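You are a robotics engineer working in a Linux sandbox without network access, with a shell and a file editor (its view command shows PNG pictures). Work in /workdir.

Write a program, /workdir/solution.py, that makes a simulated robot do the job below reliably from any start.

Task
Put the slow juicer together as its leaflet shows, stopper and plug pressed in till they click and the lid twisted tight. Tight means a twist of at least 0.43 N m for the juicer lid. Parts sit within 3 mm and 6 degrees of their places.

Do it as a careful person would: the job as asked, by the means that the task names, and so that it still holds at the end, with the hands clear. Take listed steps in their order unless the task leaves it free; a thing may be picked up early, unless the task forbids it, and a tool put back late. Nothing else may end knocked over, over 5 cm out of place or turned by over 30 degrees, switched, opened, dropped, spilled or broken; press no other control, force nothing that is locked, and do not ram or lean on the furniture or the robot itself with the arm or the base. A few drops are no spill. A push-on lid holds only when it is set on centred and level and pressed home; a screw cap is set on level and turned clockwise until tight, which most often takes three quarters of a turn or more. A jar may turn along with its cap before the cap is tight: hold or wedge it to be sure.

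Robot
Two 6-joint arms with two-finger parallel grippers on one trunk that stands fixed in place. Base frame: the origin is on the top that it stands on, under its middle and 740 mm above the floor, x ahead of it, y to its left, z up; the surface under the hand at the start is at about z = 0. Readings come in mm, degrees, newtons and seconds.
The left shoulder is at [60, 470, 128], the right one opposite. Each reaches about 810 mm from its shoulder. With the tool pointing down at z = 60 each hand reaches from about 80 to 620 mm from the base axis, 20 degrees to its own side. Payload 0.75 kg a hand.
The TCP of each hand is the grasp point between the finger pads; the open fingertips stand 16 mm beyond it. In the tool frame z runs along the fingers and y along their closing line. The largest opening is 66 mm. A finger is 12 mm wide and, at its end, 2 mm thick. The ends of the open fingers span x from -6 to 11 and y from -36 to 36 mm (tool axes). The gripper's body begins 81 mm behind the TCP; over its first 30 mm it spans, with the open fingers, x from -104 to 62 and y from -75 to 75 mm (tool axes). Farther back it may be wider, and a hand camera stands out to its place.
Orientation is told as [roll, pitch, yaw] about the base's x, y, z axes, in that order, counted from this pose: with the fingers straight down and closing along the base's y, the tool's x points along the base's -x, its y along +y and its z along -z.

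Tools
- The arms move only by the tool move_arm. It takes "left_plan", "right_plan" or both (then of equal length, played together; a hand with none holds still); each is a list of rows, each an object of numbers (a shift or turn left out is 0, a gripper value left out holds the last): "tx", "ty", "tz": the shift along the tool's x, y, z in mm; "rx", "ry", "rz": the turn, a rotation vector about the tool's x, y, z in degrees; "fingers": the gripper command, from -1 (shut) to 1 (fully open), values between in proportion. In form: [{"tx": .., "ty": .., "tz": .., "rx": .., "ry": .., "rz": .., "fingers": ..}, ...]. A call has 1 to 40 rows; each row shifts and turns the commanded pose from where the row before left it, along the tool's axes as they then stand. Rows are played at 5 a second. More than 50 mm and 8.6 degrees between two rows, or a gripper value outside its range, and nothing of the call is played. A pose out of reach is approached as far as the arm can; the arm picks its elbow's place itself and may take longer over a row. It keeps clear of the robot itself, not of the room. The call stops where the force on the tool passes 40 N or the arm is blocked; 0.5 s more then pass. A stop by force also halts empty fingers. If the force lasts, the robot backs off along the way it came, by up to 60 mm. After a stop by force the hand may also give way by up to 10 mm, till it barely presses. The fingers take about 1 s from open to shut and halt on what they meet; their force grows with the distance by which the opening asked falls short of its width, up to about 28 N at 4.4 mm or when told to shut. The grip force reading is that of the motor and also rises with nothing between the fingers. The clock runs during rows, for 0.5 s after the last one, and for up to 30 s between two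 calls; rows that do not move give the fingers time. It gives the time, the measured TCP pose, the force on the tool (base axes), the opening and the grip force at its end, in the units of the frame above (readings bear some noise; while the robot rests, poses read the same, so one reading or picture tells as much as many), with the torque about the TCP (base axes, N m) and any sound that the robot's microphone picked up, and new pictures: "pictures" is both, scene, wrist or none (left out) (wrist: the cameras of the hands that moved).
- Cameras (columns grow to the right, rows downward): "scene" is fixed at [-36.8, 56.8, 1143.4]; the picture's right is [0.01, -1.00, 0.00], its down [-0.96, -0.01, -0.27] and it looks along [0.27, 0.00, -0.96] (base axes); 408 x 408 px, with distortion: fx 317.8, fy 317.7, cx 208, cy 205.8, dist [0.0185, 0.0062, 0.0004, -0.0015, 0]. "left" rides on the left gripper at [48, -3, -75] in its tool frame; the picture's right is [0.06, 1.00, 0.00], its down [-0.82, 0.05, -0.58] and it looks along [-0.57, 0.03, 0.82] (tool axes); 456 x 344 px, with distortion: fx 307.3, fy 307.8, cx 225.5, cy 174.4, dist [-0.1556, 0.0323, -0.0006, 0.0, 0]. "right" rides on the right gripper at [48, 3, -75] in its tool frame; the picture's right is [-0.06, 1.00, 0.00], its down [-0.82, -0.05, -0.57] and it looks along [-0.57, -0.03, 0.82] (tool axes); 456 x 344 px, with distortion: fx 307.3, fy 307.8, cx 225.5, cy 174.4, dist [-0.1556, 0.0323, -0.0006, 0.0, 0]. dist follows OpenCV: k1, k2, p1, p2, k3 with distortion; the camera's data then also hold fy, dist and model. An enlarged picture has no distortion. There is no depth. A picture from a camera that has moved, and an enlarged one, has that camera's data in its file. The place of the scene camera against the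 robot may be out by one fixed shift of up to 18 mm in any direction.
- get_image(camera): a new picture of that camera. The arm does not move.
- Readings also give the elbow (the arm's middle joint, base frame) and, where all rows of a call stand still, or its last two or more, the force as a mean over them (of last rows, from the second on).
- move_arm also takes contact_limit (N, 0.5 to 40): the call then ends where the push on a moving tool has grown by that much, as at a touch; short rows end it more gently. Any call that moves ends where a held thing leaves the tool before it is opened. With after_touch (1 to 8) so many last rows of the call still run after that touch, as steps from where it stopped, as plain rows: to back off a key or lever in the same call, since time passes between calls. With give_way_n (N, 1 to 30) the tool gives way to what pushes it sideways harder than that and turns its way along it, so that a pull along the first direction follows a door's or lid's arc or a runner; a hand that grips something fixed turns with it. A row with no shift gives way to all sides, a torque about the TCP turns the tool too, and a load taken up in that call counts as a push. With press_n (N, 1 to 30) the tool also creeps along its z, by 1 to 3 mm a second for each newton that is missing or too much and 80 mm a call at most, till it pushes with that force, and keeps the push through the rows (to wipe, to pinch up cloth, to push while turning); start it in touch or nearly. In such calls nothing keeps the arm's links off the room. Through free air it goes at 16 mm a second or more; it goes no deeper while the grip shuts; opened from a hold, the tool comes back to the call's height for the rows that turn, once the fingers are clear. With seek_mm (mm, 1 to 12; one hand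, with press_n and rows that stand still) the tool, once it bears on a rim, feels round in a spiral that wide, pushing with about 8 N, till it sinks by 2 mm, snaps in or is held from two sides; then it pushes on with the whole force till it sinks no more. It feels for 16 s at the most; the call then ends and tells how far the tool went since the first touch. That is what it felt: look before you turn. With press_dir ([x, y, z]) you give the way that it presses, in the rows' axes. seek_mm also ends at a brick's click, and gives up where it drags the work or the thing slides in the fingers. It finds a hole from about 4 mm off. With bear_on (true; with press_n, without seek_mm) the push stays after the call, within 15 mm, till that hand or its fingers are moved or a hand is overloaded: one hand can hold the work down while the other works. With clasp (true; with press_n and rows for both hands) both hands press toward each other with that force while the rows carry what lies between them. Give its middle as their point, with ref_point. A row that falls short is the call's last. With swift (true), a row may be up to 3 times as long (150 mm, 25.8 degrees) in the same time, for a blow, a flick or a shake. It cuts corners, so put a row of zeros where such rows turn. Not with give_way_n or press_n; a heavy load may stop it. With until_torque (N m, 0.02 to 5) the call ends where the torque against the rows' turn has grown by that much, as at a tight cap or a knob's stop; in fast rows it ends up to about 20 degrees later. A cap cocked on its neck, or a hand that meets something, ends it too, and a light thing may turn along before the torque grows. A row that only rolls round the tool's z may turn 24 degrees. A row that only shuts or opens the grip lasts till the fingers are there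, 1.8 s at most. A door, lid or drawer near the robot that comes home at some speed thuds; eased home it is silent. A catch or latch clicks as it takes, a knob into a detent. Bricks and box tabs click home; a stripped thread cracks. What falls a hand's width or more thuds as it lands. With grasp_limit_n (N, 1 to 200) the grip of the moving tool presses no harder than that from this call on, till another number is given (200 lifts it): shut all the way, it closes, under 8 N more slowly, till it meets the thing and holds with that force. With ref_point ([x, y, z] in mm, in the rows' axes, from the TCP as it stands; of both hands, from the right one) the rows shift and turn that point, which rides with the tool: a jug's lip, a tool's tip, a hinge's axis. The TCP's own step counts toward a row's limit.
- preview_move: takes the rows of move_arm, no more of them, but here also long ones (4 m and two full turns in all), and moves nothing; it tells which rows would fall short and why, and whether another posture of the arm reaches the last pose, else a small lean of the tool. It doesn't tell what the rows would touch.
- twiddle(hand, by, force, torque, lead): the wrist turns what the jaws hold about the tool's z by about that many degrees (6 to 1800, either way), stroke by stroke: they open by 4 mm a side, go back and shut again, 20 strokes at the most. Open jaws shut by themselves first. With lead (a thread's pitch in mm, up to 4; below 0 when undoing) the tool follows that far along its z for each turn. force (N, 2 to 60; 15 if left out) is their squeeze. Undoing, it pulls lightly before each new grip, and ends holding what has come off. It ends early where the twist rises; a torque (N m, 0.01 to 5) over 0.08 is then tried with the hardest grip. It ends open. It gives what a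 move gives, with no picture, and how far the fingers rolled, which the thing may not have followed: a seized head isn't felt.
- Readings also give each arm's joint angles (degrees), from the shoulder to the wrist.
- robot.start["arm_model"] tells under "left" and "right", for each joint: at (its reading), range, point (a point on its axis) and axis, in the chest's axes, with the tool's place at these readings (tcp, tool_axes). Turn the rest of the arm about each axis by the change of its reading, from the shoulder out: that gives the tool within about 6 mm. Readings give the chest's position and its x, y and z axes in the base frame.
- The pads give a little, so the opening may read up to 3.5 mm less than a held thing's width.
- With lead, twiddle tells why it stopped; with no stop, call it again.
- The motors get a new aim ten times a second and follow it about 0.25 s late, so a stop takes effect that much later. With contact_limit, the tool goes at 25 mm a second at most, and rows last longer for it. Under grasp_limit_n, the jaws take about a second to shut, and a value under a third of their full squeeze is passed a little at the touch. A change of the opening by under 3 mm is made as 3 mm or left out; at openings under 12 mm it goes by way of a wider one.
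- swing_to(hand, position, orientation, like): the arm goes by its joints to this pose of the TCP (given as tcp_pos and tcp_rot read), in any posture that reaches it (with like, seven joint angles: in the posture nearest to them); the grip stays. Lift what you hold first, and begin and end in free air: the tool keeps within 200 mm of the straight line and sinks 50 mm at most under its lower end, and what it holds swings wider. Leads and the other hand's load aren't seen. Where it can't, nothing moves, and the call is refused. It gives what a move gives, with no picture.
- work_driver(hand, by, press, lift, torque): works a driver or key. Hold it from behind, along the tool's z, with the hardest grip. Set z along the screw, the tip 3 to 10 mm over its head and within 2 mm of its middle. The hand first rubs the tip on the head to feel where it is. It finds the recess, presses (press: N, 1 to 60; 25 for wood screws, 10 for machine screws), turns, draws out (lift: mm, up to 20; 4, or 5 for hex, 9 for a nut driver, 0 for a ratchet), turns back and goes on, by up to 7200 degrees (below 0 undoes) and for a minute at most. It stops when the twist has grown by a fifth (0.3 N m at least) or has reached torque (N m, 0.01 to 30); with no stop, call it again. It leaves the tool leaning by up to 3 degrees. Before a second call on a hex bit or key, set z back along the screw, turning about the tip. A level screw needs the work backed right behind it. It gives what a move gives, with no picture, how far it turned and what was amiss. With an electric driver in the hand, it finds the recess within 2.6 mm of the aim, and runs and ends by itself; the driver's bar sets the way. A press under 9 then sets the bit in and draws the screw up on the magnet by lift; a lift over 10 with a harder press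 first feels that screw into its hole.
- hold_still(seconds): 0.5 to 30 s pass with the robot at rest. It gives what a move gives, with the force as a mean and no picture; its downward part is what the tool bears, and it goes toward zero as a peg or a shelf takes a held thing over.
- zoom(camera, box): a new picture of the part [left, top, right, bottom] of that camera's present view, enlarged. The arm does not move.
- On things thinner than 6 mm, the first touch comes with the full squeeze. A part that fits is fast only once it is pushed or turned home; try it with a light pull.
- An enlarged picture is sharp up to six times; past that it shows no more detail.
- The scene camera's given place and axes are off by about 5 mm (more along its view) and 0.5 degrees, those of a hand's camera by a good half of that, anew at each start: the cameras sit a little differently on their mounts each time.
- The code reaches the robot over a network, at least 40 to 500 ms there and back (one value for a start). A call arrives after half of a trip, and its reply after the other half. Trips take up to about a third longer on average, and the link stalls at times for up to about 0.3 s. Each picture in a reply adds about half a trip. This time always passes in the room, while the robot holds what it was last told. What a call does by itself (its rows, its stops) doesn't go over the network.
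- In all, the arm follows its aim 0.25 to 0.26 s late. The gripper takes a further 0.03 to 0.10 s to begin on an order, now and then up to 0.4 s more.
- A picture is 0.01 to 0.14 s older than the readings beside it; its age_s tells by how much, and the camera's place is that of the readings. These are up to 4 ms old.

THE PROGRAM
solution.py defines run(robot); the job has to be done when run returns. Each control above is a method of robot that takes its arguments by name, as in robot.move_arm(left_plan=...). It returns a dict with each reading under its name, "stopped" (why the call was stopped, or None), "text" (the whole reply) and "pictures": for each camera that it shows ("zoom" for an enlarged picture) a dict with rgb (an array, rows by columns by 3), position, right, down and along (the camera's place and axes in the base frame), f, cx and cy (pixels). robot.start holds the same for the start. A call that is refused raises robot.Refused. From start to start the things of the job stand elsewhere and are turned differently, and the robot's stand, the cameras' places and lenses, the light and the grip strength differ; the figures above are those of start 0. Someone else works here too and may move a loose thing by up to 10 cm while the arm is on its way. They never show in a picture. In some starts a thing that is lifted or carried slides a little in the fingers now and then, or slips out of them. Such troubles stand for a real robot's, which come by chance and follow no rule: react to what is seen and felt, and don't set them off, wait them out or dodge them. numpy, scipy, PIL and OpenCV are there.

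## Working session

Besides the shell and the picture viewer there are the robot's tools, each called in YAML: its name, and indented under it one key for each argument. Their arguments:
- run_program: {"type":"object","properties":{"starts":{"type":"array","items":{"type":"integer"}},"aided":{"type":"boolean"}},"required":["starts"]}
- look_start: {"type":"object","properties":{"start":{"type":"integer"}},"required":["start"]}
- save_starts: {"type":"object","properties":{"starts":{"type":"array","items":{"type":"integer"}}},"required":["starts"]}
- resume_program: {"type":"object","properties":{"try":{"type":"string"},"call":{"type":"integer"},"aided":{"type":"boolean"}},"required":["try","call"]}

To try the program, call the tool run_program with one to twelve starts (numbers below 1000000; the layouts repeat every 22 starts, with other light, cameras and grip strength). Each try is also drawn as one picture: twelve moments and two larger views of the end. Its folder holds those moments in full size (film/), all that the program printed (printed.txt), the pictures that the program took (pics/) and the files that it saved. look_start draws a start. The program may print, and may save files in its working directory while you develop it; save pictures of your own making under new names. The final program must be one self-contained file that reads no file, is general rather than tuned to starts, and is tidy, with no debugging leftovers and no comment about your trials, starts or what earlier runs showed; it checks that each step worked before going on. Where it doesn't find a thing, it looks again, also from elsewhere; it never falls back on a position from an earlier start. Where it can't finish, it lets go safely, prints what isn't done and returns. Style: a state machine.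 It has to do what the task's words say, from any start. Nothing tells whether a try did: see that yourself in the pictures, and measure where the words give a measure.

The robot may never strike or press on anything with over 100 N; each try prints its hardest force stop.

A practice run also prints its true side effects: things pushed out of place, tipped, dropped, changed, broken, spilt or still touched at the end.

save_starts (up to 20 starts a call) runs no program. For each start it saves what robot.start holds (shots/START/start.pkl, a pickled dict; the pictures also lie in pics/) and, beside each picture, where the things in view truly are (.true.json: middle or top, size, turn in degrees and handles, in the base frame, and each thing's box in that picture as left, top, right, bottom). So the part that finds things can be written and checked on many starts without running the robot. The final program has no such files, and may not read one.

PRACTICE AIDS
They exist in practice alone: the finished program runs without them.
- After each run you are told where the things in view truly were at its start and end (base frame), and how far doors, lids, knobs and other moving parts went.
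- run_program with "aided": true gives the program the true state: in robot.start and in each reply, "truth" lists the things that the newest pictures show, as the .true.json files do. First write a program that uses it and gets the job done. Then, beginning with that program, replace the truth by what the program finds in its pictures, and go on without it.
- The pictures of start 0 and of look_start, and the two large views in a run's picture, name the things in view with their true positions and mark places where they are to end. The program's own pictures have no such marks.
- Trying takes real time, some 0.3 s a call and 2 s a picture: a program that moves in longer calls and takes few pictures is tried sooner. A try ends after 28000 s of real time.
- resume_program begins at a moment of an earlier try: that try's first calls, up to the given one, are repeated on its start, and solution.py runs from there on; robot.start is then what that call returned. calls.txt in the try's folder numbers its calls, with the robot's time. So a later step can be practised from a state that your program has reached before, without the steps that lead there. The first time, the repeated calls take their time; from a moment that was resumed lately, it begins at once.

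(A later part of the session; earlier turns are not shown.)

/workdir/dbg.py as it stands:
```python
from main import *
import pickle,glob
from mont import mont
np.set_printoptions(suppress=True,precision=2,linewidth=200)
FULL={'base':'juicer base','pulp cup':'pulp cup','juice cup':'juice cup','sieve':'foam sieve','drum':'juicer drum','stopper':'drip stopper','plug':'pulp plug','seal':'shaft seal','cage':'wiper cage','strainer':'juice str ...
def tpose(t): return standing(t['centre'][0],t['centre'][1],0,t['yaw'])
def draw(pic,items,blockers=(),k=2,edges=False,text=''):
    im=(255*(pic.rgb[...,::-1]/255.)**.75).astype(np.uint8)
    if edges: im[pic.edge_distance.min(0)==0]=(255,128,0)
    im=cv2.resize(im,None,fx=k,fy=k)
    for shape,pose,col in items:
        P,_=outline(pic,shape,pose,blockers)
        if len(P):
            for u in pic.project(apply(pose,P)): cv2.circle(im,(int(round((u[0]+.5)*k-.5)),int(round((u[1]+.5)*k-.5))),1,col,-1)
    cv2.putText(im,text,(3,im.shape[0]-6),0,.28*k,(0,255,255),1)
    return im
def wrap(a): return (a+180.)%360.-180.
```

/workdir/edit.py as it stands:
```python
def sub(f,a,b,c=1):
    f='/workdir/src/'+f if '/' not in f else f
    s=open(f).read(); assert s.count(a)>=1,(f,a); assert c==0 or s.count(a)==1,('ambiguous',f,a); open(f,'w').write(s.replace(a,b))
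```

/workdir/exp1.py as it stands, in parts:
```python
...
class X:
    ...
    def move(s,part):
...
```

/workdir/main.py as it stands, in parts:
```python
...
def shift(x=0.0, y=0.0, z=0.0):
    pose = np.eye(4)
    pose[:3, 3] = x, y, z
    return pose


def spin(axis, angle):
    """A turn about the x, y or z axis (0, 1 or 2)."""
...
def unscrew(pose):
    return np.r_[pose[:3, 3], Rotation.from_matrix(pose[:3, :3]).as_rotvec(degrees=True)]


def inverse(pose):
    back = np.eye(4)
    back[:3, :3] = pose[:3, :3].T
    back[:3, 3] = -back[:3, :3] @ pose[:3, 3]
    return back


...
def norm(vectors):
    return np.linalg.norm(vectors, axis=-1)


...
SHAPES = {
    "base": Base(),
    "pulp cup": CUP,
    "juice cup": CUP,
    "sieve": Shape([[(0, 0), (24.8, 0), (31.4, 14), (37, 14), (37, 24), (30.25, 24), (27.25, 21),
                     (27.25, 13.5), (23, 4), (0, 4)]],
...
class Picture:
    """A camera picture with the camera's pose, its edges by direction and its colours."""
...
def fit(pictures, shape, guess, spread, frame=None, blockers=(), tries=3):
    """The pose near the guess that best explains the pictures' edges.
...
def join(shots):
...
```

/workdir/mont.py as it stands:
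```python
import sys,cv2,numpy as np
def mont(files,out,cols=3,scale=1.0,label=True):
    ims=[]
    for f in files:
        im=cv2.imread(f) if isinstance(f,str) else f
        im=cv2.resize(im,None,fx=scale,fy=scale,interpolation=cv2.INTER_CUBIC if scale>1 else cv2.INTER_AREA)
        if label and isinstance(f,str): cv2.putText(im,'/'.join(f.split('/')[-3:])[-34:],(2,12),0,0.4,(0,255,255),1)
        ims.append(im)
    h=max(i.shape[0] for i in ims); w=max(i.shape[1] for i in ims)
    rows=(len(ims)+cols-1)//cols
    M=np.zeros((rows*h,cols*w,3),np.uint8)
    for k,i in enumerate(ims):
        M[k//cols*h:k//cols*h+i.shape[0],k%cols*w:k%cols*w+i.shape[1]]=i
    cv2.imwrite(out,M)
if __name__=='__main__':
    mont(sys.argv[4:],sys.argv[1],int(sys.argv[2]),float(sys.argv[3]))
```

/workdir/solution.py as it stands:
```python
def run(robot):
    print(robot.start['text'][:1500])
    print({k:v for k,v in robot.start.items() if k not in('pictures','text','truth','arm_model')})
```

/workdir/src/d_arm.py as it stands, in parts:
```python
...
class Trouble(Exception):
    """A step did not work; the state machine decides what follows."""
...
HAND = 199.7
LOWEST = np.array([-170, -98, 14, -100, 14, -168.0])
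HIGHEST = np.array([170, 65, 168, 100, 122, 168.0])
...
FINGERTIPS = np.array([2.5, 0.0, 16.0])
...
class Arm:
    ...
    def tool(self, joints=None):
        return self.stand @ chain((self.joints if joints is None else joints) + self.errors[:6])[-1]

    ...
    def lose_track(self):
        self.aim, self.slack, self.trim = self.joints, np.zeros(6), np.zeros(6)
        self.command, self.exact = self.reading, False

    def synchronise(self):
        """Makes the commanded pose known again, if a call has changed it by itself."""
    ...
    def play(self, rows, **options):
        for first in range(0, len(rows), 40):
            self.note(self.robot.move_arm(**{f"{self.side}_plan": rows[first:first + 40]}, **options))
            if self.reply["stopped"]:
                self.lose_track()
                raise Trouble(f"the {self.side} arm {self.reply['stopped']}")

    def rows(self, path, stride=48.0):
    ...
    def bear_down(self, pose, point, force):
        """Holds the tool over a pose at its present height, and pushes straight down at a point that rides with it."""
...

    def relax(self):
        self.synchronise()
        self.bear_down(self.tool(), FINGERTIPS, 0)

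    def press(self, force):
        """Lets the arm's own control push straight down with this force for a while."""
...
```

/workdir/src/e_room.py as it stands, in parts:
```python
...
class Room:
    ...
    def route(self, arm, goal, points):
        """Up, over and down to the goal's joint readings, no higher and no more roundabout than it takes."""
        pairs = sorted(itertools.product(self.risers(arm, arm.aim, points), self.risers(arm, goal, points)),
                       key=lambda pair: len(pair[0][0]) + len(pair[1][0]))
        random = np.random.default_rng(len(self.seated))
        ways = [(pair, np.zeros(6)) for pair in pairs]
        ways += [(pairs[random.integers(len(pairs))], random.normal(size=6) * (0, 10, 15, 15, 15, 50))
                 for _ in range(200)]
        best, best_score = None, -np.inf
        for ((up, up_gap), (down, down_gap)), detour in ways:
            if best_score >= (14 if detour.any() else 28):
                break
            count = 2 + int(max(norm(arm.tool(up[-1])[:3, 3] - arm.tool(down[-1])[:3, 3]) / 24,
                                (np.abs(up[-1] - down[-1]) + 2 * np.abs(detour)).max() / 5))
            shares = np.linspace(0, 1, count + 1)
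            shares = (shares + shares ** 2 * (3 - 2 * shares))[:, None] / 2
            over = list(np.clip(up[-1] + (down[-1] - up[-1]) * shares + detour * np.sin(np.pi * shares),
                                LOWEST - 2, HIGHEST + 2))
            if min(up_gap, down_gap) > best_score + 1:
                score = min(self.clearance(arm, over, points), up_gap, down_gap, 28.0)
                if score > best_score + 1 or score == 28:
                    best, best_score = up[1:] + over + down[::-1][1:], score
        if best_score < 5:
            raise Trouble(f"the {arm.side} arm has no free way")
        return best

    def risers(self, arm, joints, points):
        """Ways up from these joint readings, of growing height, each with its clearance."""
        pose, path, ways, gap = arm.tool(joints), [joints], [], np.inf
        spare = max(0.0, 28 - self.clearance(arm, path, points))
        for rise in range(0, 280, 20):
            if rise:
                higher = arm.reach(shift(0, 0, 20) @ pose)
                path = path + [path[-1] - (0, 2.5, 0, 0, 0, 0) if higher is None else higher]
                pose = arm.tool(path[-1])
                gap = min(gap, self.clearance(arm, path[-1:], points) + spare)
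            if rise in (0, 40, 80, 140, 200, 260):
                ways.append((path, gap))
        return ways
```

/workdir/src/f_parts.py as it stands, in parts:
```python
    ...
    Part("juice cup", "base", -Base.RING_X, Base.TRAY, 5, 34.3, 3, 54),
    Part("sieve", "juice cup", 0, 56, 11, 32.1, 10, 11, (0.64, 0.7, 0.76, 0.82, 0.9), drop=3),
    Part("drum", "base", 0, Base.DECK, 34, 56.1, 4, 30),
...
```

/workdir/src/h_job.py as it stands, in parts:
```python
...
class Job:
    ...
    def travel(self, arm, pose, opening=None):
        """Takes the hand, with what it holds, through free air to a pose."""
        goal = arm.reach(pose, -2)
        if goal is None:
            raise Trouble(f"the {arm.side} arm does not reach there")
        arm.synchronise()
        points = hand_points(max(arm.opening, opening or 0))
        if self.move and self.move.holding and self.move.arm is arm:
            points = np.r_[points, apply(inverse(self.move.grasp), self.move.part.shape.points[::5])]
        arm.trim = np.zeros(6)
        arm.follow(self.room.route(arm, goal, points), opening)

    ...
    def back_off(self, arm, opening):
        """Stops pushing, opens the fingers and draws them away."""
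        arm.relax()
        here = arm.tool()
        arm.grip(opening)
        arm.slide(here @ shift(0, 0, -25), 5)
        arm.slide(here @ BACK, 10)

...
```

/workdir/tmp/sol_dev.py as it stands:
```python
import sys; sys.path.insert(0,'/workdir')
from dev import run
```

```bash
cd /workdir; cp tmp/sol_dev.py solution.py
for s in 7 8; do echo == $s; awk '/#### tips/{p=1} /#### pushed/{p=0} p' runs/028_start$s/log.txt | grep -v '^==' | grep -v 'come_down \[' | sed -e 's/ seen [0-9.]*//; s/ col [0-9.]*//; s/ yaw -*[0-9]*//; s/ P .*//; s/\.0\]/]/g; s/\.0 / /g' | awk '/tips/{t=$3; c=0} /look/{c++; if(c!=3) next} t>=14 || /tips/' | cut -c1-170 | head -48; done
```

```text
== 7
#### tips 11 squeeze 5
#### tips 11 squeeze 10
#### tips 14 squeeze 200
  hold sup 0.94 k 0.66 n 14 [0.2 0.1 0.5 -0.1 -0.6 1.3] open 5.3 tilt 0.2 at [104.8 -209.4] z28 T[106 -212] z29 tilt 1
  hold sup 0.92 k 0.66 n 14 [0.8 -0 0.2 0.1 -0.1 1.5] open 5.3 tilt 1 at [104.9 -210.5] z47.1 T[106 -213] z47 tilt 2
   [169] come_down  -0.4 foot [-0 0.1 1.6] tilt 0.8 [1.8 0.7 5.5] 5.3
    [170] MOVED sieve [106 -212 14] [105 -214 14] 1
    [171] MOVED sieve [105 -214 14] [106 -215 12] 0
  look sieve  sup 0.98 [-0.8 -3.4 0.4] at [104.6 -212.7] z-0.1 tilt 0.4 T[106 -215] z0 tilt 0
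#### tips 14 squeeze 8
    [186] MOVED sieve [106 -215 12] [105 -217 13] 1
  hold sup 0.95 k 0.84 n 14 [-0.6 -0.6 2 -0.1 -1 -3.4] open 7.6 tilt 0.2 at [103.5 -215.4] z27.1 T[105 -218] z29 tilt 1
  hold sup 0.95 k 0.84 n 14 [-1.4 -0 0.4 -0.2 -0.1 -2.1] open 7.6 tilt 0.6 at [102.5 -216.6] z46.5 T[104 -219] z48 tilt 2
   [199] come_down  -0.3 foot [-0.1 -0.2 1.7] tilt 0.5 [0.9 -0.6 5.1] 7.6
    [200] MOVED sieve [105 -216 16] [104 -218 16] 1
    [201] MOVED sieve [104 -218 16] [105 -222 12] 0
  look sieve  sup 0.98 [-0 -7.2 0.1] at [104.4 -219.7] z-0.3 tilt 0 T[105 -222] z0 tilt 0
#### tips 17 squeeze 200
  hold sup 0.92 k 0.66 n 14 [-0.8 -0 -0 -0.1 -0.5 1] open 4.2 tilt 0.5 at [102.5 -220.9] z29.5 T[103 -223] z29 tilt 1
  hold sup 0.91 k 0.66 n 14 [-0.5 -0 -0.1 -0.2 -0 0.9] open 4.2 tilt 1.2 at [102 -222.5] z50.2 T[103 -225] z50 tilt 2
   [229] come_down  0 foot [-0.2 -0.1 2] tilt 0.6 [1.5 0 5.8] 4.2
    [230] MOVED sieve [105 -223 14] [103 -225 14] 1
    [231] MOVED sieve [103 -225 14] [102 -226 12] 0
  look sieve  sup 0.90 [-3.2 -4.9 0.2] at [100.8 -224.1] z-0.5 tilt 0.5 T[102 -226] z0 tilt 0
#### tips 17 squeeze 8
    [246] MOVED sieve [102 -226 12] [103 -228 12] 0
  hold sup 0.91 k 0.81 n 14 [1.1 -0.5 1.3 -0.5 -0.9 0.2] open 6.1 tilt 0.6 at [100.9 -227.3] z27.7 T[102 -230] z29 tilt 1
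  hold sup 0.92 k 0.81 n 14 [-0 -0.1 -0 -0.1 -0 0] open 6.1 tilt 0.8 at [101 -229.6] z48 T[102 -233] z49 tilt 1
   [259] come_down  -1 foot [0.2 -0 1] tilt 0.4 [0.7 -0.8 5] 6.1
    [260] MOVED sieve [102 -227 15] [102 -230 15] 1
    [261] MOVED sieve [102 -230 15] [101 -231 12] 0
  look sieve  sup 0.89 [-1 -5 -0.2] at [99.9 -228.9] z-0.6 tilt 0.4 T[101 -231] z0 tilt 0
#### tips 8 squeeze 200
#### tips 8 squeeze 8
#### tips 19.5 squeeze 200
  hold sup 0.89 k 0.66 n 14 [-0.4 -0.4 0.4 -0.1 -0.7 0.6] open 4.2 tilt 0.4 at [99.4 -239.8] z29.5 T[101 -242] z30 tilt 0
  hold sup 0.89 k 0.66 n 14 [-0.3 -0.2 -0 -0.3 -0.1 0.6] open 4.2 tilt 0.8 at [99.7 -243.2] z49.7 T[101 -246] z50 tilt 1
   [352] come_down  -0.9 foot [-0.4 -0.6 1.1] tilt 0.1 [0.4 -2.8 2.4] 4.2
    [353] MOVED sieve [101 -240 13] [101 -244 14] 2
    [354] MOVED sieve [101 -244 14] [100 -245 12] 0
  look sieve  sup 0.91 [-1.5 -5.9 0] at [98.8 -242.5] z-0.5 tilt 0.4 T[100 -245] z0 tilt 0
#### tips 19.5 squeeze 8
  hold sup 0.93 k 0.81 n 14 [-0.1 -0.7 1 0.1 -1 -0.1] open 6.1 tilt 0.4 at [99.3 -245] z29.7 T[101 -248] z31 tilt 0
  hold sup 0.90 k 0.81 n 14 [-0 -0.2 0 -0.2 -0.1 0.1] open 6.1 tilt 0.8 at [99.3 -247.9] z51.6 T[101 -251] z53 tilt 1
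   [381] come_down  -0.1 foot [-0.7 0.1 1.9] tilt 0.4 [-1.3 1 5.6] 6.1
    [382] MOVED sieve [99 -245 16] [98 -249 15] 1
    [383] MOVED sieve [98 -249 15] [97 -252 12] 0
  look sieve  sup 0.90 [-2.8 -7 0.3] at [96.1 -249.2] z-0.5 tilt 0.4 T[97 -252] z0 tilt 0
== 8
#### tips 11 squeeze 5
#### tips 11 squeeze 10
#### tips 14 squeeze 200
    [514] MOVED sieve [155 -213 12] [153 -214 12] 1
  hold sup 0.91 k 0.66 n 14 [0.8 -1.3 -0.1 0.8 -0.2 0.9] open 5.7 tilt 1 at [154.8 -215.3] z27.5 T[153 -216] z27 tilt 1
  hold sup 0.89 k 0.66 n 14 [0.1 -0.4 -0.1 -0.1 -0.4 -0.3] open 5.7 tilt 0.9 at [154.5 -216.3] z44.5 T[152 -217] z43 tilt 1
   [528] come_down  -1.4 foot [0.1 0.3 0.6] tilt 0.1 [-1.5 -1.3 7.8] 5.7
  look sieve  sup 0.95 [-2.6 0.8 -0.1] at [151.8 -211.4] z-0.3 tilt 0.7 T[152 -212] z0 tilt 0
#### tips 14 squeeze 8
    [545] MOVED sieve [152 -212 12] [152 -214 13] 1
  hold sup 0.91 k 0.75 n 14 [0.6 -1 1.8 -1 -0.9 0.7] open 6.8 tilt 1 at [153.7 -213.3] z24.9 T[154 -215] z25 tilt 1
  hold sup 0.86 k 0.75 n 14 [-0.4 -0.1 -0 -0.2 -0.2 0.5] open 6.8 tilt 1 at [154.1 -212.7] z42.3 T[154 -214] z42 tilt 1
   [558] come_down  -0.3 foot [-0.5 -0.8 1.7] tilt 0.5 [1.4 3.2 5.2] 6.8
    [560] MOVED sieve [151 -214 15] [150 -214 12] 0
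  look sieve  sup 0.96 [-1.8 -1.2 0] at [150.2 -212.4] z-0.4 tilt 0.6 T[150 -214] z0 tilt 0
#### tips 17 squeeze 200
    [576] MOVED sieve [150 -214 12] [150 -216 12] 0
  hold sup 0.91 k 0.69 n 14 [-0.4 0.1 2.1 -0.4 -1.7 3] open 5.4 tilt 1.3 at [150.5 -214.9] z25.8 T[151 -217] z28 tilt 1
  hold sup 0.86 k 0.66 n 14 [-1.2 -0.3 -2.6 0.9 1.3 3.3] open 5.4 tilt 0.9 at [150.6 -216.7] z47.9 T[151 -218] z47 tilt 1
   [588] come_down  0.1 foot [0.2 0.2 2.1] tilt 0 [0.7 0.2 6.2] 5.4
    [590] MOVED sieve [151 -214 14] [150 -214 12] 0
  look sieve  sup 0.94 [-0.3 0.2 -0] at [150.3 -212.3] z-0.3 tilt 0.7 T[150 -214] z0 tilt 0
#### tips 17 squeeze 8
  hold sup 0.88 k 0.72 n 14 [1.5 0.2 -0.1 -0.5 -0.7 -1.3] open 6.5 tilt 0.4 at [149.5 -213.1] z27.2 T[149 -214] z27 tilt 1
  hold sup 0.88 k 0.72 n 14 [0.8 0.1 0.2 -0.2 -0.2 -1.6] open 6.5 tilt 0.5 at [148.8 -213.7] z44.8 T[149 -215] z45 tilt 1
   [618] come_down  0.2 foot [0.4 -0.6 2.2] tilt 0.3 [1.5 0.1 4.8] 6.2
    [620] MOVED sieve [151 -214 15] [150 -216 12] 0
  look sieve  sup 0.95 [-0.6 -2.2 0.1] at [149.6 -214.6] z-0.3 tilt 0.7 T[150 -216] z0 tilt 0
#### tips 8 squeeze 200
#### tips 8 squeeze 8
#### tips 19.5 squeeze 200
    [698] MOVED sieve [153 -220 13] [153 -224 12] 0
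  hold sup 0.89 k 0.66 n 14 [-1.3 -0.1 -0.6 0.4 -0.3 5.7] open 5.1 tilt 0.7 at [153.7 -222] z29.8 T[154 -223] z29 tilt 0
  hold sup 0.88 k 0.66 n 14 [-2.8 -0.2 0.4 0.2 -0.1 4.8] open 5.1 tilt 1.1 at [153.8 -222.4] z49 T[154 -224] z48 tilt 1
   [712] come_down  -0.3 foot [0.4 0.2 1.7] tilt 0.3 [0.7 0.3 5.6] 5.1
  look sieve  sup 0.93 [1.4 -0.3 0.3] at [154.8 -220.3] z-0 tilt 0.7 T[155 -222] z0 tilt 0
#### tips 19.5 squeeze 8
    [728] MOVED sieve [154 -221 13] [154 -223 12] 0
  hold sup 0.93 k 0.84 n 14 [0.8 0.4 0.6 -0 -0.8 0.7] open 8.1 tilt 0.5 at [154.9 -223.2] z28.8 T[155 -225] z29 tilt 1
  hold sup 0.91 k 0.84 n 14 [-0.1 0.1 0.1 -0.2 0 0] open 8.1 tilt 0.2 at [155.5 -222.5] z48.8 T[156 -224] z49 tilt 1
   [745] come_down  -0.2 foot [-0.9 -0.2 1.8] tilt 0.5 [-0.9 1.3 6.1] 8.1
    [746] MOVED sieve [154 -222 15] [155 -224 15] 1
    [747] MOVED sieve [155 -224 15] [154 -224 12] 0
  look sieve  sup 0.94 [-0.7 -2.4 -0.1] at [154.3 -222.8] z-0.6 tilt 0.4 T[154 -224] z0 tilt 0
    [765] MOVED juice cup [321 63 52] [320 66 52] 1
```

```bash
cd /workdir; for s in 4 6 7 8; do echo == $s; grep -E 'MOVED|^==|END' runs/026_start$s/log.txt | sed -e 's/ lean.*call/ call/; s/\.0//g' | cut -c1-90 | tr '\n' ';' | sed 's/  */ /g'; echo; tail -15 runs/026_start$s/log.txt | grep -E 'base|cup|sieve' | tr '\n' ';'; echo; done
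```

```text
== 4
== pulp cup right call 18 t 15 real 67;== juice cup right call 46 t 80 real 99;== sieve right call 81 t 128 real 142; [92] MOVED sieve [119 -164 12] [117 -167 15] 5; [106] MOVED sieve [279 64 87] [279 62 86] 1; [107] MOVED sieve [279 62 86] [280 64 80] 0;== drum left call 110 t 172 real 185; [124] MOVED drum [454 179 25] [451 180 25] 0;== stopper left call 149 t 234 real 237; [174] MOVED drum [288 -66 131] [288 -68 130] 0; [175] MOVED drum [288 -68 130] [289 -66 130] 0; [180] MOVED drum [289 -66 130] [289 -68 130] 0; [185] MOVED stopper [285 10 130] [283 10 130] 0;== plug right call 188 t 291 real 298; [199] MOVED plug [487 20 11] [489 20 11] 0; [214] MOVED drum [289 -68 130] [289 -68 132] 1; [214] MOVED stopper [283 10 130] [283 9 134] 1; [216] MOVED drum [289 -68 132] [289 -69 130] 0; [216] MOVED stopper [283 9 134] [283 9 130] 0; [226] MOVED stopper [283 9 130] [284 9 132] 1; [236] MOVED drum [289 -69 130] [289 -69 132] 1; [237] MOVED drum [289 -69 132] [289 -68 130] 0; [237] MOVED stopper [284 9 132] [283 9 130] 0;== sieve left call 240 t 374 real 387;== seal right call 243 t 388 real 397; [293] MOVED seal [288 -68 126] [289 -67 123] 1; [294] MOVED seal [289 -67 123] [289 -68 121] 1; [295] MOVED seal [289 -68 121] [289 -68 118] 2; [296] MOVED seal [289 -68 118] [289 -68 115] 1;== cage right call 302 t 487 real 498; [312] MOVED cage [320 -349 28] [320 -347 28] 0;== strainer right call 349 t 549 real 559; [386] MOVED cage [289 -67 138] [292 -70 143] 7; [386] MOVED strainer [288 -67 143] [292 -70 145] 4; [387] MOVED cage [292 -70 143] [289 -68 138] 0; [387] MOVED strainer [292 -70 145] [289 -67 143] 0;== auger right call 389 t 609 real 625; [390] MOVED auger [475 -465 35] [530 -436 35] 0; [391] MOVED auger [530 -436 35] [539 -432 35] 0; [392] MOVED auger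 [539 -432 35] [564 -419 35] 0;== auger right call 400 t 625 real 645; [444] MOVED strainer [289 -67 143] [289 -69 143] 1; [445] MOVED cage [289 -68 138] [289 -70 138] 0;== lid left call 474 t 736 real 822; [516] MOVED cage [289 -70 138] [289 -68 138] 0; [516] MOVED strainer [289 -69 143] [289 -67 143] 0; [516] MOVED stopper [283 9 130] [283 11 130] 0; [516] MOVED plug [294 -148 131] [294 -145 130] 0; [522] MOVED drum [289 -68 130] [289 -66 130] 0; [526] MOVED plug [294 -145 130] [294 -145 132] 1; [530] MOVED plug [294 -145 132] [294 -145 130] 0; [550] MOVED stopper [283 11 130] [287 11 130] 0; [550] MOVED plug [294 -145 130] [290 -146 130] 0; [550] MOVED lid [288 -66 194] [289 -68 194] 0; [551] MOVED drum [289 -66 130] [289 -68 130] 0; [555] MOVED stopper [287 11 130] [287 10 132] 1; [556] MOVED cage [289 -68 138] [289 -70 138] 1; [556] MOVED strainer [289 -67 143] [289 -69 143] 1; [563] MOVED lid [289 -68 194] [288 -68 192] 1; [568] MOVED stopper [287 10 132] [287 10 130] 0;== hopper right call 573 t 888 real 1046;== pusher right call 608 t 937 real 1096;== pulp cup right call 660 t 1005 real 1169;== sieve left call 662 t 1011 real 1174;END t 1035 real 1188 calls 667;
   base T[289.0 -67.0] z0 tilt 0 yaw -87;   pulp cup T[295.0 -199.0] z12 tilt 0 yaw 159;   juice cup T[281.0 64.0] z12 tilt 0 yaw -101;   sieve T[280.0 64.0] z68 tilt 0 yaw 84;
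== 6
== pulp cup right call 18 t 11 real 62;== juice cup right call 50 t 79 real 98;== sieve right call 85 t 126 real 138; [88] MOVED sieve [73 -282 12] [78 -228 12] 0;== sieve right call 110 t 163 real 171; [122] MOVED sieve [78 -228 12] [77 -229 15] 5; [145] MOVED juice cup [319 52 48] [317 51 48] 1; [147] MOVED sieve [317 51 82] [318 52 80] 0;== drum left call 150 t 232 real 233;== stopper left call 189 t 295 real 285; [213] MOVED juice cup [317 51 48] [318 54 47] 0; [213] MOVED sieve [318 52 80] [319 55 80] 0;== plug right call 228 t 352 real 349;== sieve left call 260 t 408 real 398;== seal right call 263 t 423 real 408; [309] MOVED sieve [319 55 80] [318 53 80] 0; [312] MOVED seal [309 -78 120] [309 -78 116] 1;== cage right call 318 t 516 real 510; [328] MOVED cage [380 -338 28] [377 -340 28] 0;== strainer right call 357 t 570 real 561;== auger right call 397 t 627 real 618;== auger right call 452 t 700 real 717;== auger right call 495 t 752 real 773;== lid left call 549 t 816 real 865; [578] MOVED strainer [308 -79 144] [308 -77 143] 0; [578] MOVED plug [301 -158 130] [301 -156 130] 0; [579] MOVED cage [308 -79 138] [308 -77 138] 0; [599] MOVED stopper [315 -1 130] [317 -1 130] 0; [601] MOVED cage [308 -77 138] [308 -79 138] 0; [601] MOVED strainer [308 -77 143] [308 -79 143] 0; [601] MOVED plug [301 -156 130] [300 -158 131] 0; [609] MOVED lid [308 -78 194] [308 -79 192] 0;== hopper right call 623 t 940 real 1017;== pusher right call 651 t 980 real 1055;== pulp cup right call 701 t 1048 real 1129;== sieve left call 703 t 1054 real 1132;END t 1077 real 1145 calls 708;
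   base T[308.0 -78.0] z0 tilt 0 yaw -95;   pulp cup T[297.0 -210.0] z12 tilt 0 yaw -5;   juice cup T[318.0 54.0] z12 tilt 0 yaw -109;   sieve T[318.0 52.0] z68 tilt 0 yaw -169;
== 7
== pulp cup right call 18 t 16 real 64;== juice cup right call 46 t 83 real 99; [58] MOVED juice cup [297 -338 35] [295 -337 36] 2;== sieve right call 86 t 139 real 149; [97] MOVED sieve [108 -203 12] [106 -205 14] 4; [109] MOVED juice cup [340 86 47] [339 84 47] 1; [110] MOVED sieve [338 85 84] [339 85 80] 0;== drum left call 113 t 182 real 191; [127] MOVED drum [515 170 25] [512 171 25] 0;== stopper left call 158 t 253 real 250; [202] MOVED drum [348 -45 130] [348 -47 130] 0; [208] MOVED sieve [339 85 80] [337 84 82] 2; [209] MOVED sieve [337 84 82] [335 83 82] 4; [209] MOVED drum [348 -47 130] [348 -45 130] 0;== plug right call 211 t 332 real 336;== sieve left call 244 t 398 real 396; [256] MOVED sieve [335 83 82] [337 86 81] 3; [258] MOVED juice cup [339 84 47] [339 86 47] 0; [266] MOVED juice cup [339 86 47] [339 88 47] 0;== seal right call 271 t 443 real 444; [329] MOVED seal [349 -46 126] [349 -46 124] 2; [331] MOVED seal [349 -46 124] [349 -46 115] 2;== cage right call 337 t 559 real 581;== strainer right call 381 t 620 real 634; [390] MOVED strainer [521 -48 33] [519 -49 33] 1;== auger right call 428 t 685 real 693;== lid left call 515 t 802 real 899;== lid right call 558 t 875 real 966;== lid right call 572 t 905 real 989;== lid right call 583 t 928 real 1007;== lid right call 596 t 956 real 1028;== lid right call 610 t 986 real 1050;== lid right call 623 t 1013 real 1071;== lid right call 636 t 1041 real 1091;== lid right call 650 t 1071 real 1113;END t 1094 real 1126 calls 655;
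   base T[348.0 -46.0] z0 tilt 0 yaw -87;   pulp cup T[355.0 -179.0] z12 tilt 0 yaw -83;   juice cup T[340.0 88.0] z12 tilt 0 yaw -71;   sieve T[340.0 88.0] z68 tilt 0 yaw 45;
== 8
== pulp cup right call 64 t 207 real 186; [76] MOVED pulp cup [264 -513 35] [262 -514 35] 0;== juice cup right call 98 t 260 real 227; [109] MOVED juice cup [228 -385 35] [225 -387 35] 0;== sieve right call 128 t 304 real 264; [140] MOVED sieve [161 -211 12] [159 -214 15] 5; [159] MOVED juice cup [320 61 47] [321 63 47] 0; [162] MOVED juice cup [321 63 47] [317 61 51] 8; [162] MOVED sieve [320 63 85] [315 60 85] 9; [163] MOVED juice cup [317 61 51] [319 62 47] 0; [163] MOVED sieve [315 60 85] [322 62 80] 0;== drum left call 165 t 358 real 321; [180] MOVED drum [475 190 25] [472 194 25] 0;== stopper left call 211 t 430 real 381; [237] MOVED drum [320 -69 130] [320 -71 130] 0;== plug right call 243 t 489 real 444;== sieve left call 281 t 549 real 496;== seal right call 284 t 565 real 505; [341] MOVED sieve [322 62 80] [319 61 80] 0; [341] MOVED seal [320 -69 119] [321 -69 117] 1; [344] MOVED sieve [319 61 80] [321 62 80] 0;== cage right call 347 t 673 real 632;== strainer right call 391 t 732 real 681; [402] MOVED strainer [571 -400 33] [569 -400 33] 0;== auger right call 434 t 795 real 743; [478] MOVED sieve [321 62 80] [320 64 80] 0;== lid right call 498 t 881 real 866; [548] MOVED stopper [320 7 130] [322 7 130] 0; [557] MOVED stopper [322 7 130] [322 7 132] 0; [557] MOVED plug [319 -150 130] [318 -150 132] 0; [565] MOVED lid [319 -71 194] [321 -70 192] 1; [566] MOVED stopper [322 7 132] [322 7 130] 1; [572] MOVED plug [318 -150 132] [318 -150 130] 0;== hopper right call 577 t 990 real 1036; [588] MOVED hopper [467 -40 18] [466 -42 18] 1; [606] MOVED strainer [320 -70 143] [320 -68 143] 0;==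 pusher right call 611 t 1038 real 1098;== pulp cup right call 657 t 1103 real 1180;== sieve left call 659 t 1109 real 1184;END t 1132 real 1196 calls 664;
   base T[320.0 -70.0] z0 tilt 0 yaw -90;   pulp cup T[320.0 -202.0] z12 tilt 0 yaw 136;   juice cup T[319.0 62.0] z12 tilt 0 yaw 66;   sieve T[320.0 64.0] z68 tilt 0 yaw -84;
```

```bash
cd /workdir; cat src/b_shapes.py | sed -n 95,225p; cat t_plan.py | head -40
```

```text
    return np.hypot(np.maximum(side, 0), np.maximum(end, 0)) + np.minimum(np.maximum(side, end), 0)


def box_gap(points, low, high):
    out = np.maximum(np.array(low, float) - points, points - np.array(high, float))
    return norm(np.maximum(out, 0)) + np.minimum(out.max(axis=-1), 0)


class Base(Shape):
    """The motor base. Its x axis points to the pulp side."""

    TRAY, DECK, ARCS, SHAFT, RING_X = 12.0, 105.0, 113.7, 138.0, 132.0
    OVAL = np.array([86.5, 66.7])

    def __init__(self):
        arc = np.r_[np.arange(21, 165, 3.0), np.arange(198, 340, 3.0)]
        curves = [circle(r, z, 0, arc) for r in (58.7, 64) for z in (self.DECK - 0.3, self.ARCS)]
        for x in (-self.RING_X, self.RING_X):
            curves += [circle(r, z, x, np.arange(0, 360, 5.0)) for r, z in ((39.1, 16.2), (36.5, 16.2), (36.5, 12.4))]
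        points, tangents = circle(1, self.TRAY, 0, np.arange(0, 360, 4.0))
        curves.append((points * [*self.OVAL, 1], unit(tangents * [*self.OVAL, 1])))
        super().__init__([[(58.7, 104), (64, 104), (64, self.ARCS), (58.7, self.ARCS)]], (), curves)
        self.skin = np.concatenate([circle(r, self.DECK + 0.5, 0, np.arange(0, 360, 30.0))[0] for r in (25, 45)])
        self.radius, self.height, self.bound, self.sides = 180.0, self.SHAFT, 195.0, []

    def blocks(self, points):
        z = points[..., 2]
        motor = (norm(points[..., :2] / (self.OVAL - 0.3)) < 1) & (z < self.DECK - 0.8) & (z > self.TRAY)
        radius = np.hypot(np.abs(points[..., 0]) - self.RING_X, points[..., 1])
        rings = (np.abs(radius - 37.8) < 1.1) & (z < 16) & (z > self.TRAY)
        shaft = (norm(points[..., :2]) < 6) & (z < self.SHAFT) & (z > self.TRAY)
        return motor | rings | shaft | (self.look_up(self.body, points) & (np.abs(points[..., 1]) > 15))

    def gap(self, points, hollow=False):
        core = points.copy()
        core[..., 0] -= np.clip(core[..., 0], -20, 20)
        return np.minimum.reduce([cylinder_gap(core, 67, 0, self.DECK - 3),
                                  np.maximum(cylinder_gap(points, 64, 0, self.ARCS), 58 - norm(points[..., :2])),
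                                  cylinder_gap(points, 7, 0, self.SHAFT),
                                  box_gap(points, (-180, -72, 0), (180, 72, 14))])


class Drum(Shape):
    """The clear drum with its two black spouts. Its x axis points to the pulp side."""

    JUICE_X, PULP_X, SOCKET, FLOOR = -78.0, 80.0, 22.5, 5.0

    def __init__(self, rims):
        curves = [circle(r, self.SOCKET, x) for x, radii in ((self.JUICE_X, (7.5, 11.25)), (self.PULP_X, (11.5, 15.25)))
                  for r in radii]
        self.spouts = (((-118, -11, 0), (-58, 11, 14)), ((58, -17, 0), (118, 17, 14)))
        for side, half in ((-1, 11), (1, 17)):
            for z in (1.5, 12.5):
                curves += [line((side * 92, y, z), (side * 116, y, z)) for y in (-half, half)]
                curves.append(line((side * 118, 2 - half, z), (side * 118, half - 2, z)))
        super().__init__([[(7.5, 0), (58, 0), (58, 50), (54.2, 50), (54.2, 5), (7.5, 5)]], rims, curves, clear=True)
        self.bound = 122.0

    def blocks(self, points):
        return np.minimum(*(box_gap(points, *spout) for spout in self.spouts)) < -0.6

    def gap(self, points, hollow=False):
        wall = super().gap(points)
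        if hollow:
            wall = np.maximum(wall, 54.2 - norm(points[..., :2]))
        return np.minimum.reduce([wall] + [box_gap(points, *spout) for spout in self.spouts])


def bung(head, stem):
    return Shape([[(0, 0), (stem, 0), (stem, 9), (head, 9), (head, 20), (head - 2, 22), (0, 22)]],
                 [(head - 2, 22), (head, 20), (head, 9), (stem, 0)])


CUP = Shape([[(0, 0), (33, 0), (36, 70), (32.9, 70), (30.3, 3), (0, 3)]],
            [(36, 70), (32.9, 70), (33, 0), (30.3, 3)])
SPOUTS = Drum([])
SHAPES = {
    "base": Base(),
    "pulp cup": CUP,
    "juice cup": CUP,
    "sieve": Shape([[(0, 0), (24.8, 0), (31.4, 14), (37, 14), (37, 24), (30.25, 24), (27.25, 21),
                     (27.25, 13.5), (23, 4), (0, 4)]],
                   [(37, 24), (37, 14), (27.25, 21), (27.25, 13.5), (23, 4), (24.8, 0)]),
    "drum": Drum([(58, 50), (54.2, 50), (58, 0), (54.2, 5), (7.5, 5)]),
    "stopper": bung(10, 6.8),
    "plug": bung(14, 10.8),
    "seal": Shape([[(6.5, 0), (12, 0), (12, 7.5), (10.5, 9), (6.5, 9)]],
                  [(6.5, 9), (12, 7.5), (12, 0), (6.5, 0)]),
    "cage": Shape([[(43, 0), (52.5, 0), (52.5, 8), (43, 8)], [(43, 45.5), (47.5, 45.5), (47.5, 55), (43, 55)]],
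                  [(47.5, 55), (43, 55), (47.5, 45.5), (43, 45.5), (52.5, 8), (43, 8), (52.5, 0), (43, 0)]),
    "strainer": Shape([[(12.6, 0), (28.8, 0), (28.8, 5), (27.6, 5), (38.5, 55), (41.5, 55), (41.5, 65), (37, 65),
                        (37, 55), (26, 5), (12.6, 5)]],
                      [(41.5, 65), (37, 65), (41.5, 55), (37, 55), (28.8, 0), (12.6, 5)]),
    "auger": Shape([[(0, 0), (19, 0), (24, 46), (6.75, 56), (6.75, 68), (0, 69)]],
                   [(6.75, 68), (6.75, 56), (24, 46), (19, 0)]),
    "lid": Shape([[(58.7, 0), (63.5, 0), (63.5, 10), (62.5, 10), (62.5, 36), (21.7, 36), (21.7, 91.5), (18, 91.5),
                   (18, 31.5), (54, 31.5), (54, 10), (58.7, 10)]],
                 [(62.6, 36), (62.6, 10), (63.4, 0), (21.7, 91.2), (18, 91.2), (21.7, 36), (18, 36)], clear=True),
    "hopper": Shape([[(22.5, 0), (26, 0), (26, 12), (48, 24), (48, 35), (43.5, 35), (43.5, 25), (17.7, 15),
                      (17.7, 12), (22.5, 12)]],
                    [(48, 35), (43.5, 35), (48, 24), (43.5, 25), (17.7, 15)]),
    "pusher": Shape([[(0, 0), (16.8, 0), (16.8, 46), (22, 46), (22, 50), (12, 50), (12.3, 77), (10, 80), (0, 80)]],
                    [(10, 80), (12.3, 77), (22, 50), (12, 50), (16.8, 0)]),
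}
# Logarithms of red over green, of blue over green, and of the lightness over the table's.
COLOURS = {
    "base": (0.04, -0.04, 0.70), "pulp cup": (0.04, -0.02, -0.44), "juice cup": (-0.44, -0.89, -0.49),
    "sieve": (0.03, -0.04, 0.39), "drum": (0.08, -0.09, 0.02), "stopper": (1.15, -0.12, -0.37),
    "plug": (0.21, -1.18, 0.09), "seal": (0.62, -0.78, -0.26), "cage": (-0.76, -0.09, -0.20),
    "strainer": (0.08, -0.07, -1.02), "auger": (0.48, -0.42, -0.47), "lid": (0.01, -0.06, 0.11),
    "hopper": (0.06, -0.07, 0.56), "pusher": (0.24, -0.11, -0.76), "leaflet": (0.08, -0.08, 0.35),
}


class Fingers:
    """Both fingers in the tool frame, a little enlarged, as they hide things from the hand's camera."""

    height, bound = 0.0, 95.0

    def __init__(self, opening):
        self.half = opening / 2

    def blocks(self, points):
        depth = 16 - points[..., 2]
        out = np.abs(points[..., 1]) - self.half
        thick = np.interp(depth, (0, 16, 31, 43, 56), (1.5, 8, 17, 22, 26))
        wide = np.interp(depth, (0, 45, 58), (6, 20, 28))
        return ((depth > -2) & (depth < 75) & (out > 0.1 * depth - 2.5) & (out < thick + 3)
                & (np.abs(points[..., 0] - 2.5) < wide + 2))


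from dbg import *
import time,sys
for k in map(int,sys.argv[1:]):
    S=pickle.load(open(f'/workdir/runs/004_start{k}/survey.pkl','rb')); st=pickle.load(open(f'/workdir/shots/{k}/start.pkl','rb'))
    class R: start=st
    arms=[Arm(R,'right'),Arm(R,'left')]; room=Room(); T=S['truth']
    for n,f in FULL.items():
        if f in T: room.poses[n]=tpose(T[f])
    room.leaflet=standing(*T['juicer leaflet']['centre'][:2]) if 'juicer leaflet' in T else room.leaflet
    out=[];t0=time.time();tm=0
    def show(m):
        return '%s%.0f/%.0f'%(m.arm.side[0],180-tilt(m.grasp),m.cost)+('e%.0f'%m.arm.reach(m.tool())[2] if m.part.name in PUSH_FITS and m.to_seat else '')+('' if m.to_seat else '>')
    for p in PARTS:
        if p.name not in room.poses: out.append(p.name+'?'); room.poses[p.name]=room.seat(p); room.seated.add(p.name); continue
        for _ in range(3):
            t=time.time(); m=plan(room,arms,p); tm=max(tm,time.time()-t)
            out.append(show(m) if m else 'NONE '+p.name)
            if not m or m.to_seat: break
            room.poses[p.name]=m.target
        room.poses[p.name]=room.seat(p); room.seated.add(p.name)
        for n in {"plug": ["sieve"], "pusher": ["sieve", "pulp cup"]}.get(p.name,[]):
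            q=[x for x in PARTS if x.name==n][0]; room.seated.discard(n); m=plan(room,arms,q); room.seated.add(n)
            out.append('(%s %s)'%(n,show(m) if m else 'NONE'))
    print(k,room.poses['base'][:2,3],' '.join(out),'%.0fs max %.0f'%(time.time()-t0,tm),flush=True)
```

```bash
cd /workdir; python - <<'E'
from edit import sub
sub('d_arm.py','LOWEST = np.array([-170, -98, 14,','LOWEST = np.array([-170, -98, 21,')
sub('d_arm.py','''            if self.reply["stopped"]:
                self.lose_track()
                raise Trouble(f"the {self.side} arm {self.reply['stopped']}")
''','''            short = "out of reach" in self.reply["text"] or norm((self.reading - self.command)[:3, 3]) > 45
            if self.reply["stopped"] or short and first + 40 >= len(rows):
                self.lose_track()
                raise Trouble(f"the {self.side} arm {self.reply['stopped'] or 'falls short'}")
''')
E
python - <<'E'
from edit import sub
sub('d_arm.py','''            short = "out of reach" in self.reply["text"] or norm((self.reading - self.command)[:3, 3]) > 45
            if self.reply["stopped"] or short and first + 40 >= len(rows):
                self.lose_track()
                raise Trouble(f"the {self.side} arm {self.reply['stopped'] or 'falls short'}")
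''','''            astray = first + 40 >= len(rows) and self.exact and norm((self.reading - self.command)[:3, 3]) > 45
            if self.reply["stopped"] or "short by" in self.reply["text"] or astray:
                self.lose_track()
                raise Trouble(f"the {self.side} arm {self.reply['stopped'] or 'falls short'}")
''')
sub('d_arm.py','''    def relax(self):
        self.synchronise()
        self.bear_down(self.tool(), FINGERTIPS, 0)

''','')
sub('h_job.py','''        arm.relax()
        here = arm.tool()''','''        arm.synchronise()
        here = arm.tool()''')
sub('h_job.py','''                arm.relax()
                return arm.sink''','''                arm.bear_down(move.tool(), move.foot, 0)
                return arm.sink''')
sub('f_parts.py','32.1, 10, 11, (0.64, 0.7, 0.76, 0.82, 0.9), drop=3)','32.1, 10, 17, (0.63, 0.66, 0.7, 0.75), drop=5)')
sub('e_room.py','''                path = path + [path[-1] - (0, 2.5, 0, 0, 0, 0) if higher is None else higher]''','''                stretched = higher is None or higher[2] < min(32, path[-1][2])
                path = path + [path[-1] - (0, 2.5, 0, 0, 0, 0) if stretched else higher]''')
sub('e_room.py','''                                LOWEST - 2, HIGHEST + 2))''','''                                np.minimum(LOWEST, np.minimum(up[-1], down[-1])), HIGHEST + 2))''')
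E
./build.sh; python lint.py; grep -rh "short by" runs/*/printed.txt runs/*/log.txt | cut -c1-220 | sort | uniq | head; (time python t_plan.py 0 1 2 3 4 5) 2>&1 | cut -c1-330 & (python t_plan.py 6 7 8 9 10 11) 2>&1 | cut -c1-330; wait
```

```text
unused local arc in __init__
unused local x in __init__
unused local cube in bodies
unused local random in route
unused globals set()
unused attrs set()
long []
right hand out of reach, approached as far as the arm can: row 33 (row 33: the arm is stretched; short by 12.0 mm and 1.0 degrees)
{'stopped': None, 'text': 'right hand would fall short: row 1 (row 1: the arm is stretched; short by 261.0 mm and 0.0 degrees; no clear posture reaches the last pose from here)', 'right hand would fall short': 'row 1 (ro
{'stopped': None, 'time_s': 105.8, 'left_tcp_pos': [259.9, 820.2, 314.5], 'left_tcp_rot': [0.0, 1.0, 60.0], 'left_force': [0.4, -0.3, 1.0], 'left_wrist_torque': [-0.02, 0.03, 0.01], 'left_opening': 65.9, 'left_finger_for
6 [308. -78.] r0/0 r10/0 r10/0 l20/1 l10/1e61 r0/0e95 (sieve l0/0) r0/1e75 r0/4 r0/2 r0/0 l30/3 r0/0 r20/2 (sieve l0/0) (pulp cup r20/1) 3s max 1
7 [348. -46.] r0/0 r20/1 r20/2 l10/1 l30/4e92 r10/3e70 (sieve l0/0) r10/2e71 r0/4 r20/3 r10/0 l30/3 r10/1 r30/3 (sieve l0/0) (pulp cup r20/1) 3s max 0
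8 [320. -70.] r0/0 r10/0 r10/1 l20/1 l20/4e77 r10/0e82 (sieve l0/0) r0/1e70 r0/4 r0/2 r0/0 r30/2 r10/0 r20/1 (sieve l0/0) (pulp cup r20/1) 3s max 1
9 [361. -65.] r0/0 r20/1 r20/1 l20/1 l20/1e69 r10/1e89 (sieve l0/0) r10/2e67 r0/4 r10/2 r10/0 l30/4 r10/0 r30/4 (sieve l0/0) (pulp cup r20/1) 3s max 0
10 [320. -70.] r0/0 r10/0 r10/1 l20/1 l10/1e63 r10/0e97 (sieve l0/0) r0/1e70 r0/4 r0/2 r0/0 l30/3 r0/0 r20/1 (sieve l0/0) (pulp cup r20/1) 3s max 0
11 [316. -68.] r0/0 r10/0 r10/1 l20/1 l30/5e91 r0/0e90 (sieve l0/0) r0/1e71 r0/4 r10/2 r0/0 l30/3 r0/0 r20/1 (sieve l0/0) (pulp cup r20/1) 3s max 1
0 [320. -70.] r0/0 r10/0 l0/0 l20/1 l10/1e63 r0/0e90 (sieve l0/0) r10/2e83 r0/4 r10/3 r0/0 l30/3 r0/0 r20/1 (sieve l0/0) (pulp cup r20/1) 3s max 0
1 [320. -70.] r0/0 r10/0 r10/1 l20/1 l30/3e89 r0/0e90 (sieve l0/0) r20/4e94 r0/4 r0/2 r0/0 l30/3 r0/0 r20/1 (sieve l0/0) (pulp cup r20/1) 3s max 1
2 [370. -70.] r0/0 r20/2 r20/1 l20/2 r20/6e62 r10/0e72 (sieve l0/0) l50/15e77 r0/4 r10/2 r10/0 l40/5 r10/0 r30/3 (sieve l0/0) (pulp cup r20/1) 12s max 9
3 [320. -70.] r0/0 r10/0 r10/1 l20/1 l10/1e63 r10/0e82 (sieve l0/0) r0/1e70 r0/4 r0/2 r0/0 r20/1 r0/0 r20/1 (sieve l0/0) (pulp cup r20/1) 3s max 0
4 [289. -67.] r0/0 r10/0 r10/0 l10/0 l20/2e84 r20/2e110 (sieve l0/0) r10/5e68 r0/4 r0/2 r0/0 l30/3 r0/0 r20/1 (sieve l0/0) (pulp cup r20/1) 4s max 1
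5 [285. -52.] r0/0 r10/1 r10/1 l0/0 l0/1e62 r0/0e92 (sieve l0/0) r0/1e71 r0/4 r0/2 r0/0 l20/2 r0/0 r20/1 (sieve l0/0) (pulp cup r20/1) 3s max 1

real	0m28.908s
user	0m28.458s
sys	0m0.146s
```

```bash
cd /workdir; ls runs/02[4-8]*/f*.pkl | wc -l; cat > t_base.py <<'E'
from dbg import *
import glob,sys,time
def load(f):
    d=pickle.load(open(f,'rb')); P=d['cam']
    pic=Picture(dict(rgb=d['rgb'],f=d['focal'][0],fy=d['focal'][1],cx=d['centre'][0],cy=d['centre'][1],dist=d['lens']),P)
    if 'hidden' in d: pic.hidden=d['hidden']
    return d,pic
if __name__=='__main__':
  rng=np.random.default_rng(0); seen=set()
  for f in sorted(glob.glob('runs/02[4-8]*/f*.pkl')):
    d,pic=load(f); key=(f.split('/')[1],len(d['seated']))
    if key in seen or pic.size[0]<600: continue
    seen.add(key); out=[]
    for mag in(0,4,20,70):
        B=d['poses']['base']; a=rng.uniform(0,6.3); G=shift(mag*np.cos(a),mag*np.sin(a))@B@spin(2,rng.normal()*min(mag,10)/2); ch=G@inverse(B)
        bl=[(SHAPES[n],ch@p if n in d['seated'] else p) for n,p in d['poses'].items() if n!='base']
        s=fit([pic],SHAPES['base'],G,(.5,.5,0,0,0,.3),blockers=bl); m=fit([pic],SHAPES['base'],G,(40,40,0,0,0,6),blockers=bl)
        e=unscrew(inverse(B)@m.pose); out.append('%d: s%.2f m%.2f seen%.2f e(%.1f %.1f %.1f)'%(mag,s.support,m.support,m.seen,e[0],e[1],e[5]))
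    print(key,' | '.join(out),flush=True)
E
python t_base.py
```

```text
12
('025_start7', 2) 0: s0.86 m0.86 seen0.56 e(-0.0 -0.0 -0.0) | 4: s0.84 m0.85 seen0.57 e(-0.0 -0.0 -0.0) | 20: s0.14 m0.74 seen0.62 e(-0.0 -0.0 -0.0) | 70: s0.02 m0.66 seen0.69 e(0.0 -0.0 0.1)
('026_start4', 9) 0: s0.82 m0.82 seen0.42 e(0.3 -0.1 -0.0) | 4: s0.56 m0.82 seen0.42 e(0.3 -0.1 -0.0) | 20: s0.22 m0.79 seen0.41 e(0.3 -0.1 -0.0) | 70: s0.04 m0.61 seen0.54 e(0.3 -0.1 -0.0)
('026_start6', 2) 0: s0.89 m0.89 seen0.52 e(0.3 0.2 -0.0) | 4: s0.53 m0.86 seen0.48 e(0.4 0.2 -0.1) | 20: s0.18 m0.75 seen0.59 e(0.2 0.1 -0.0) | 70: s0.11 m0.71 seen0.69 e(0.4 0.2 -0.0)
('028_start8', 1) 0: s0.17 m0.91 seen0.61 e(15.4 17.3 -4.6) | 4: s0.23 m0.92 seen0.60 e(15.4 17.3 -4.6) | 20: s0.06 m0.88 seen0.61 e(15.5 17.3 -4.6) | 70: s0.06 m0.83 seen0.69 e(15.5 17.4 -4.5)
('028_start8', 2) 0: s0.17 m0.86 seen0.57 e(15.4 17.4 -4.6) | 4: s0.18 m0.85 seen0.56 e(15.4 17.4 -4.7) | 20: s0.07 m0.73 seen0.62 e(15.2 17.3 -4.1) | 70: s0.02 m0.69 seen0.67 e(15.3 17.3 -1.0)
```

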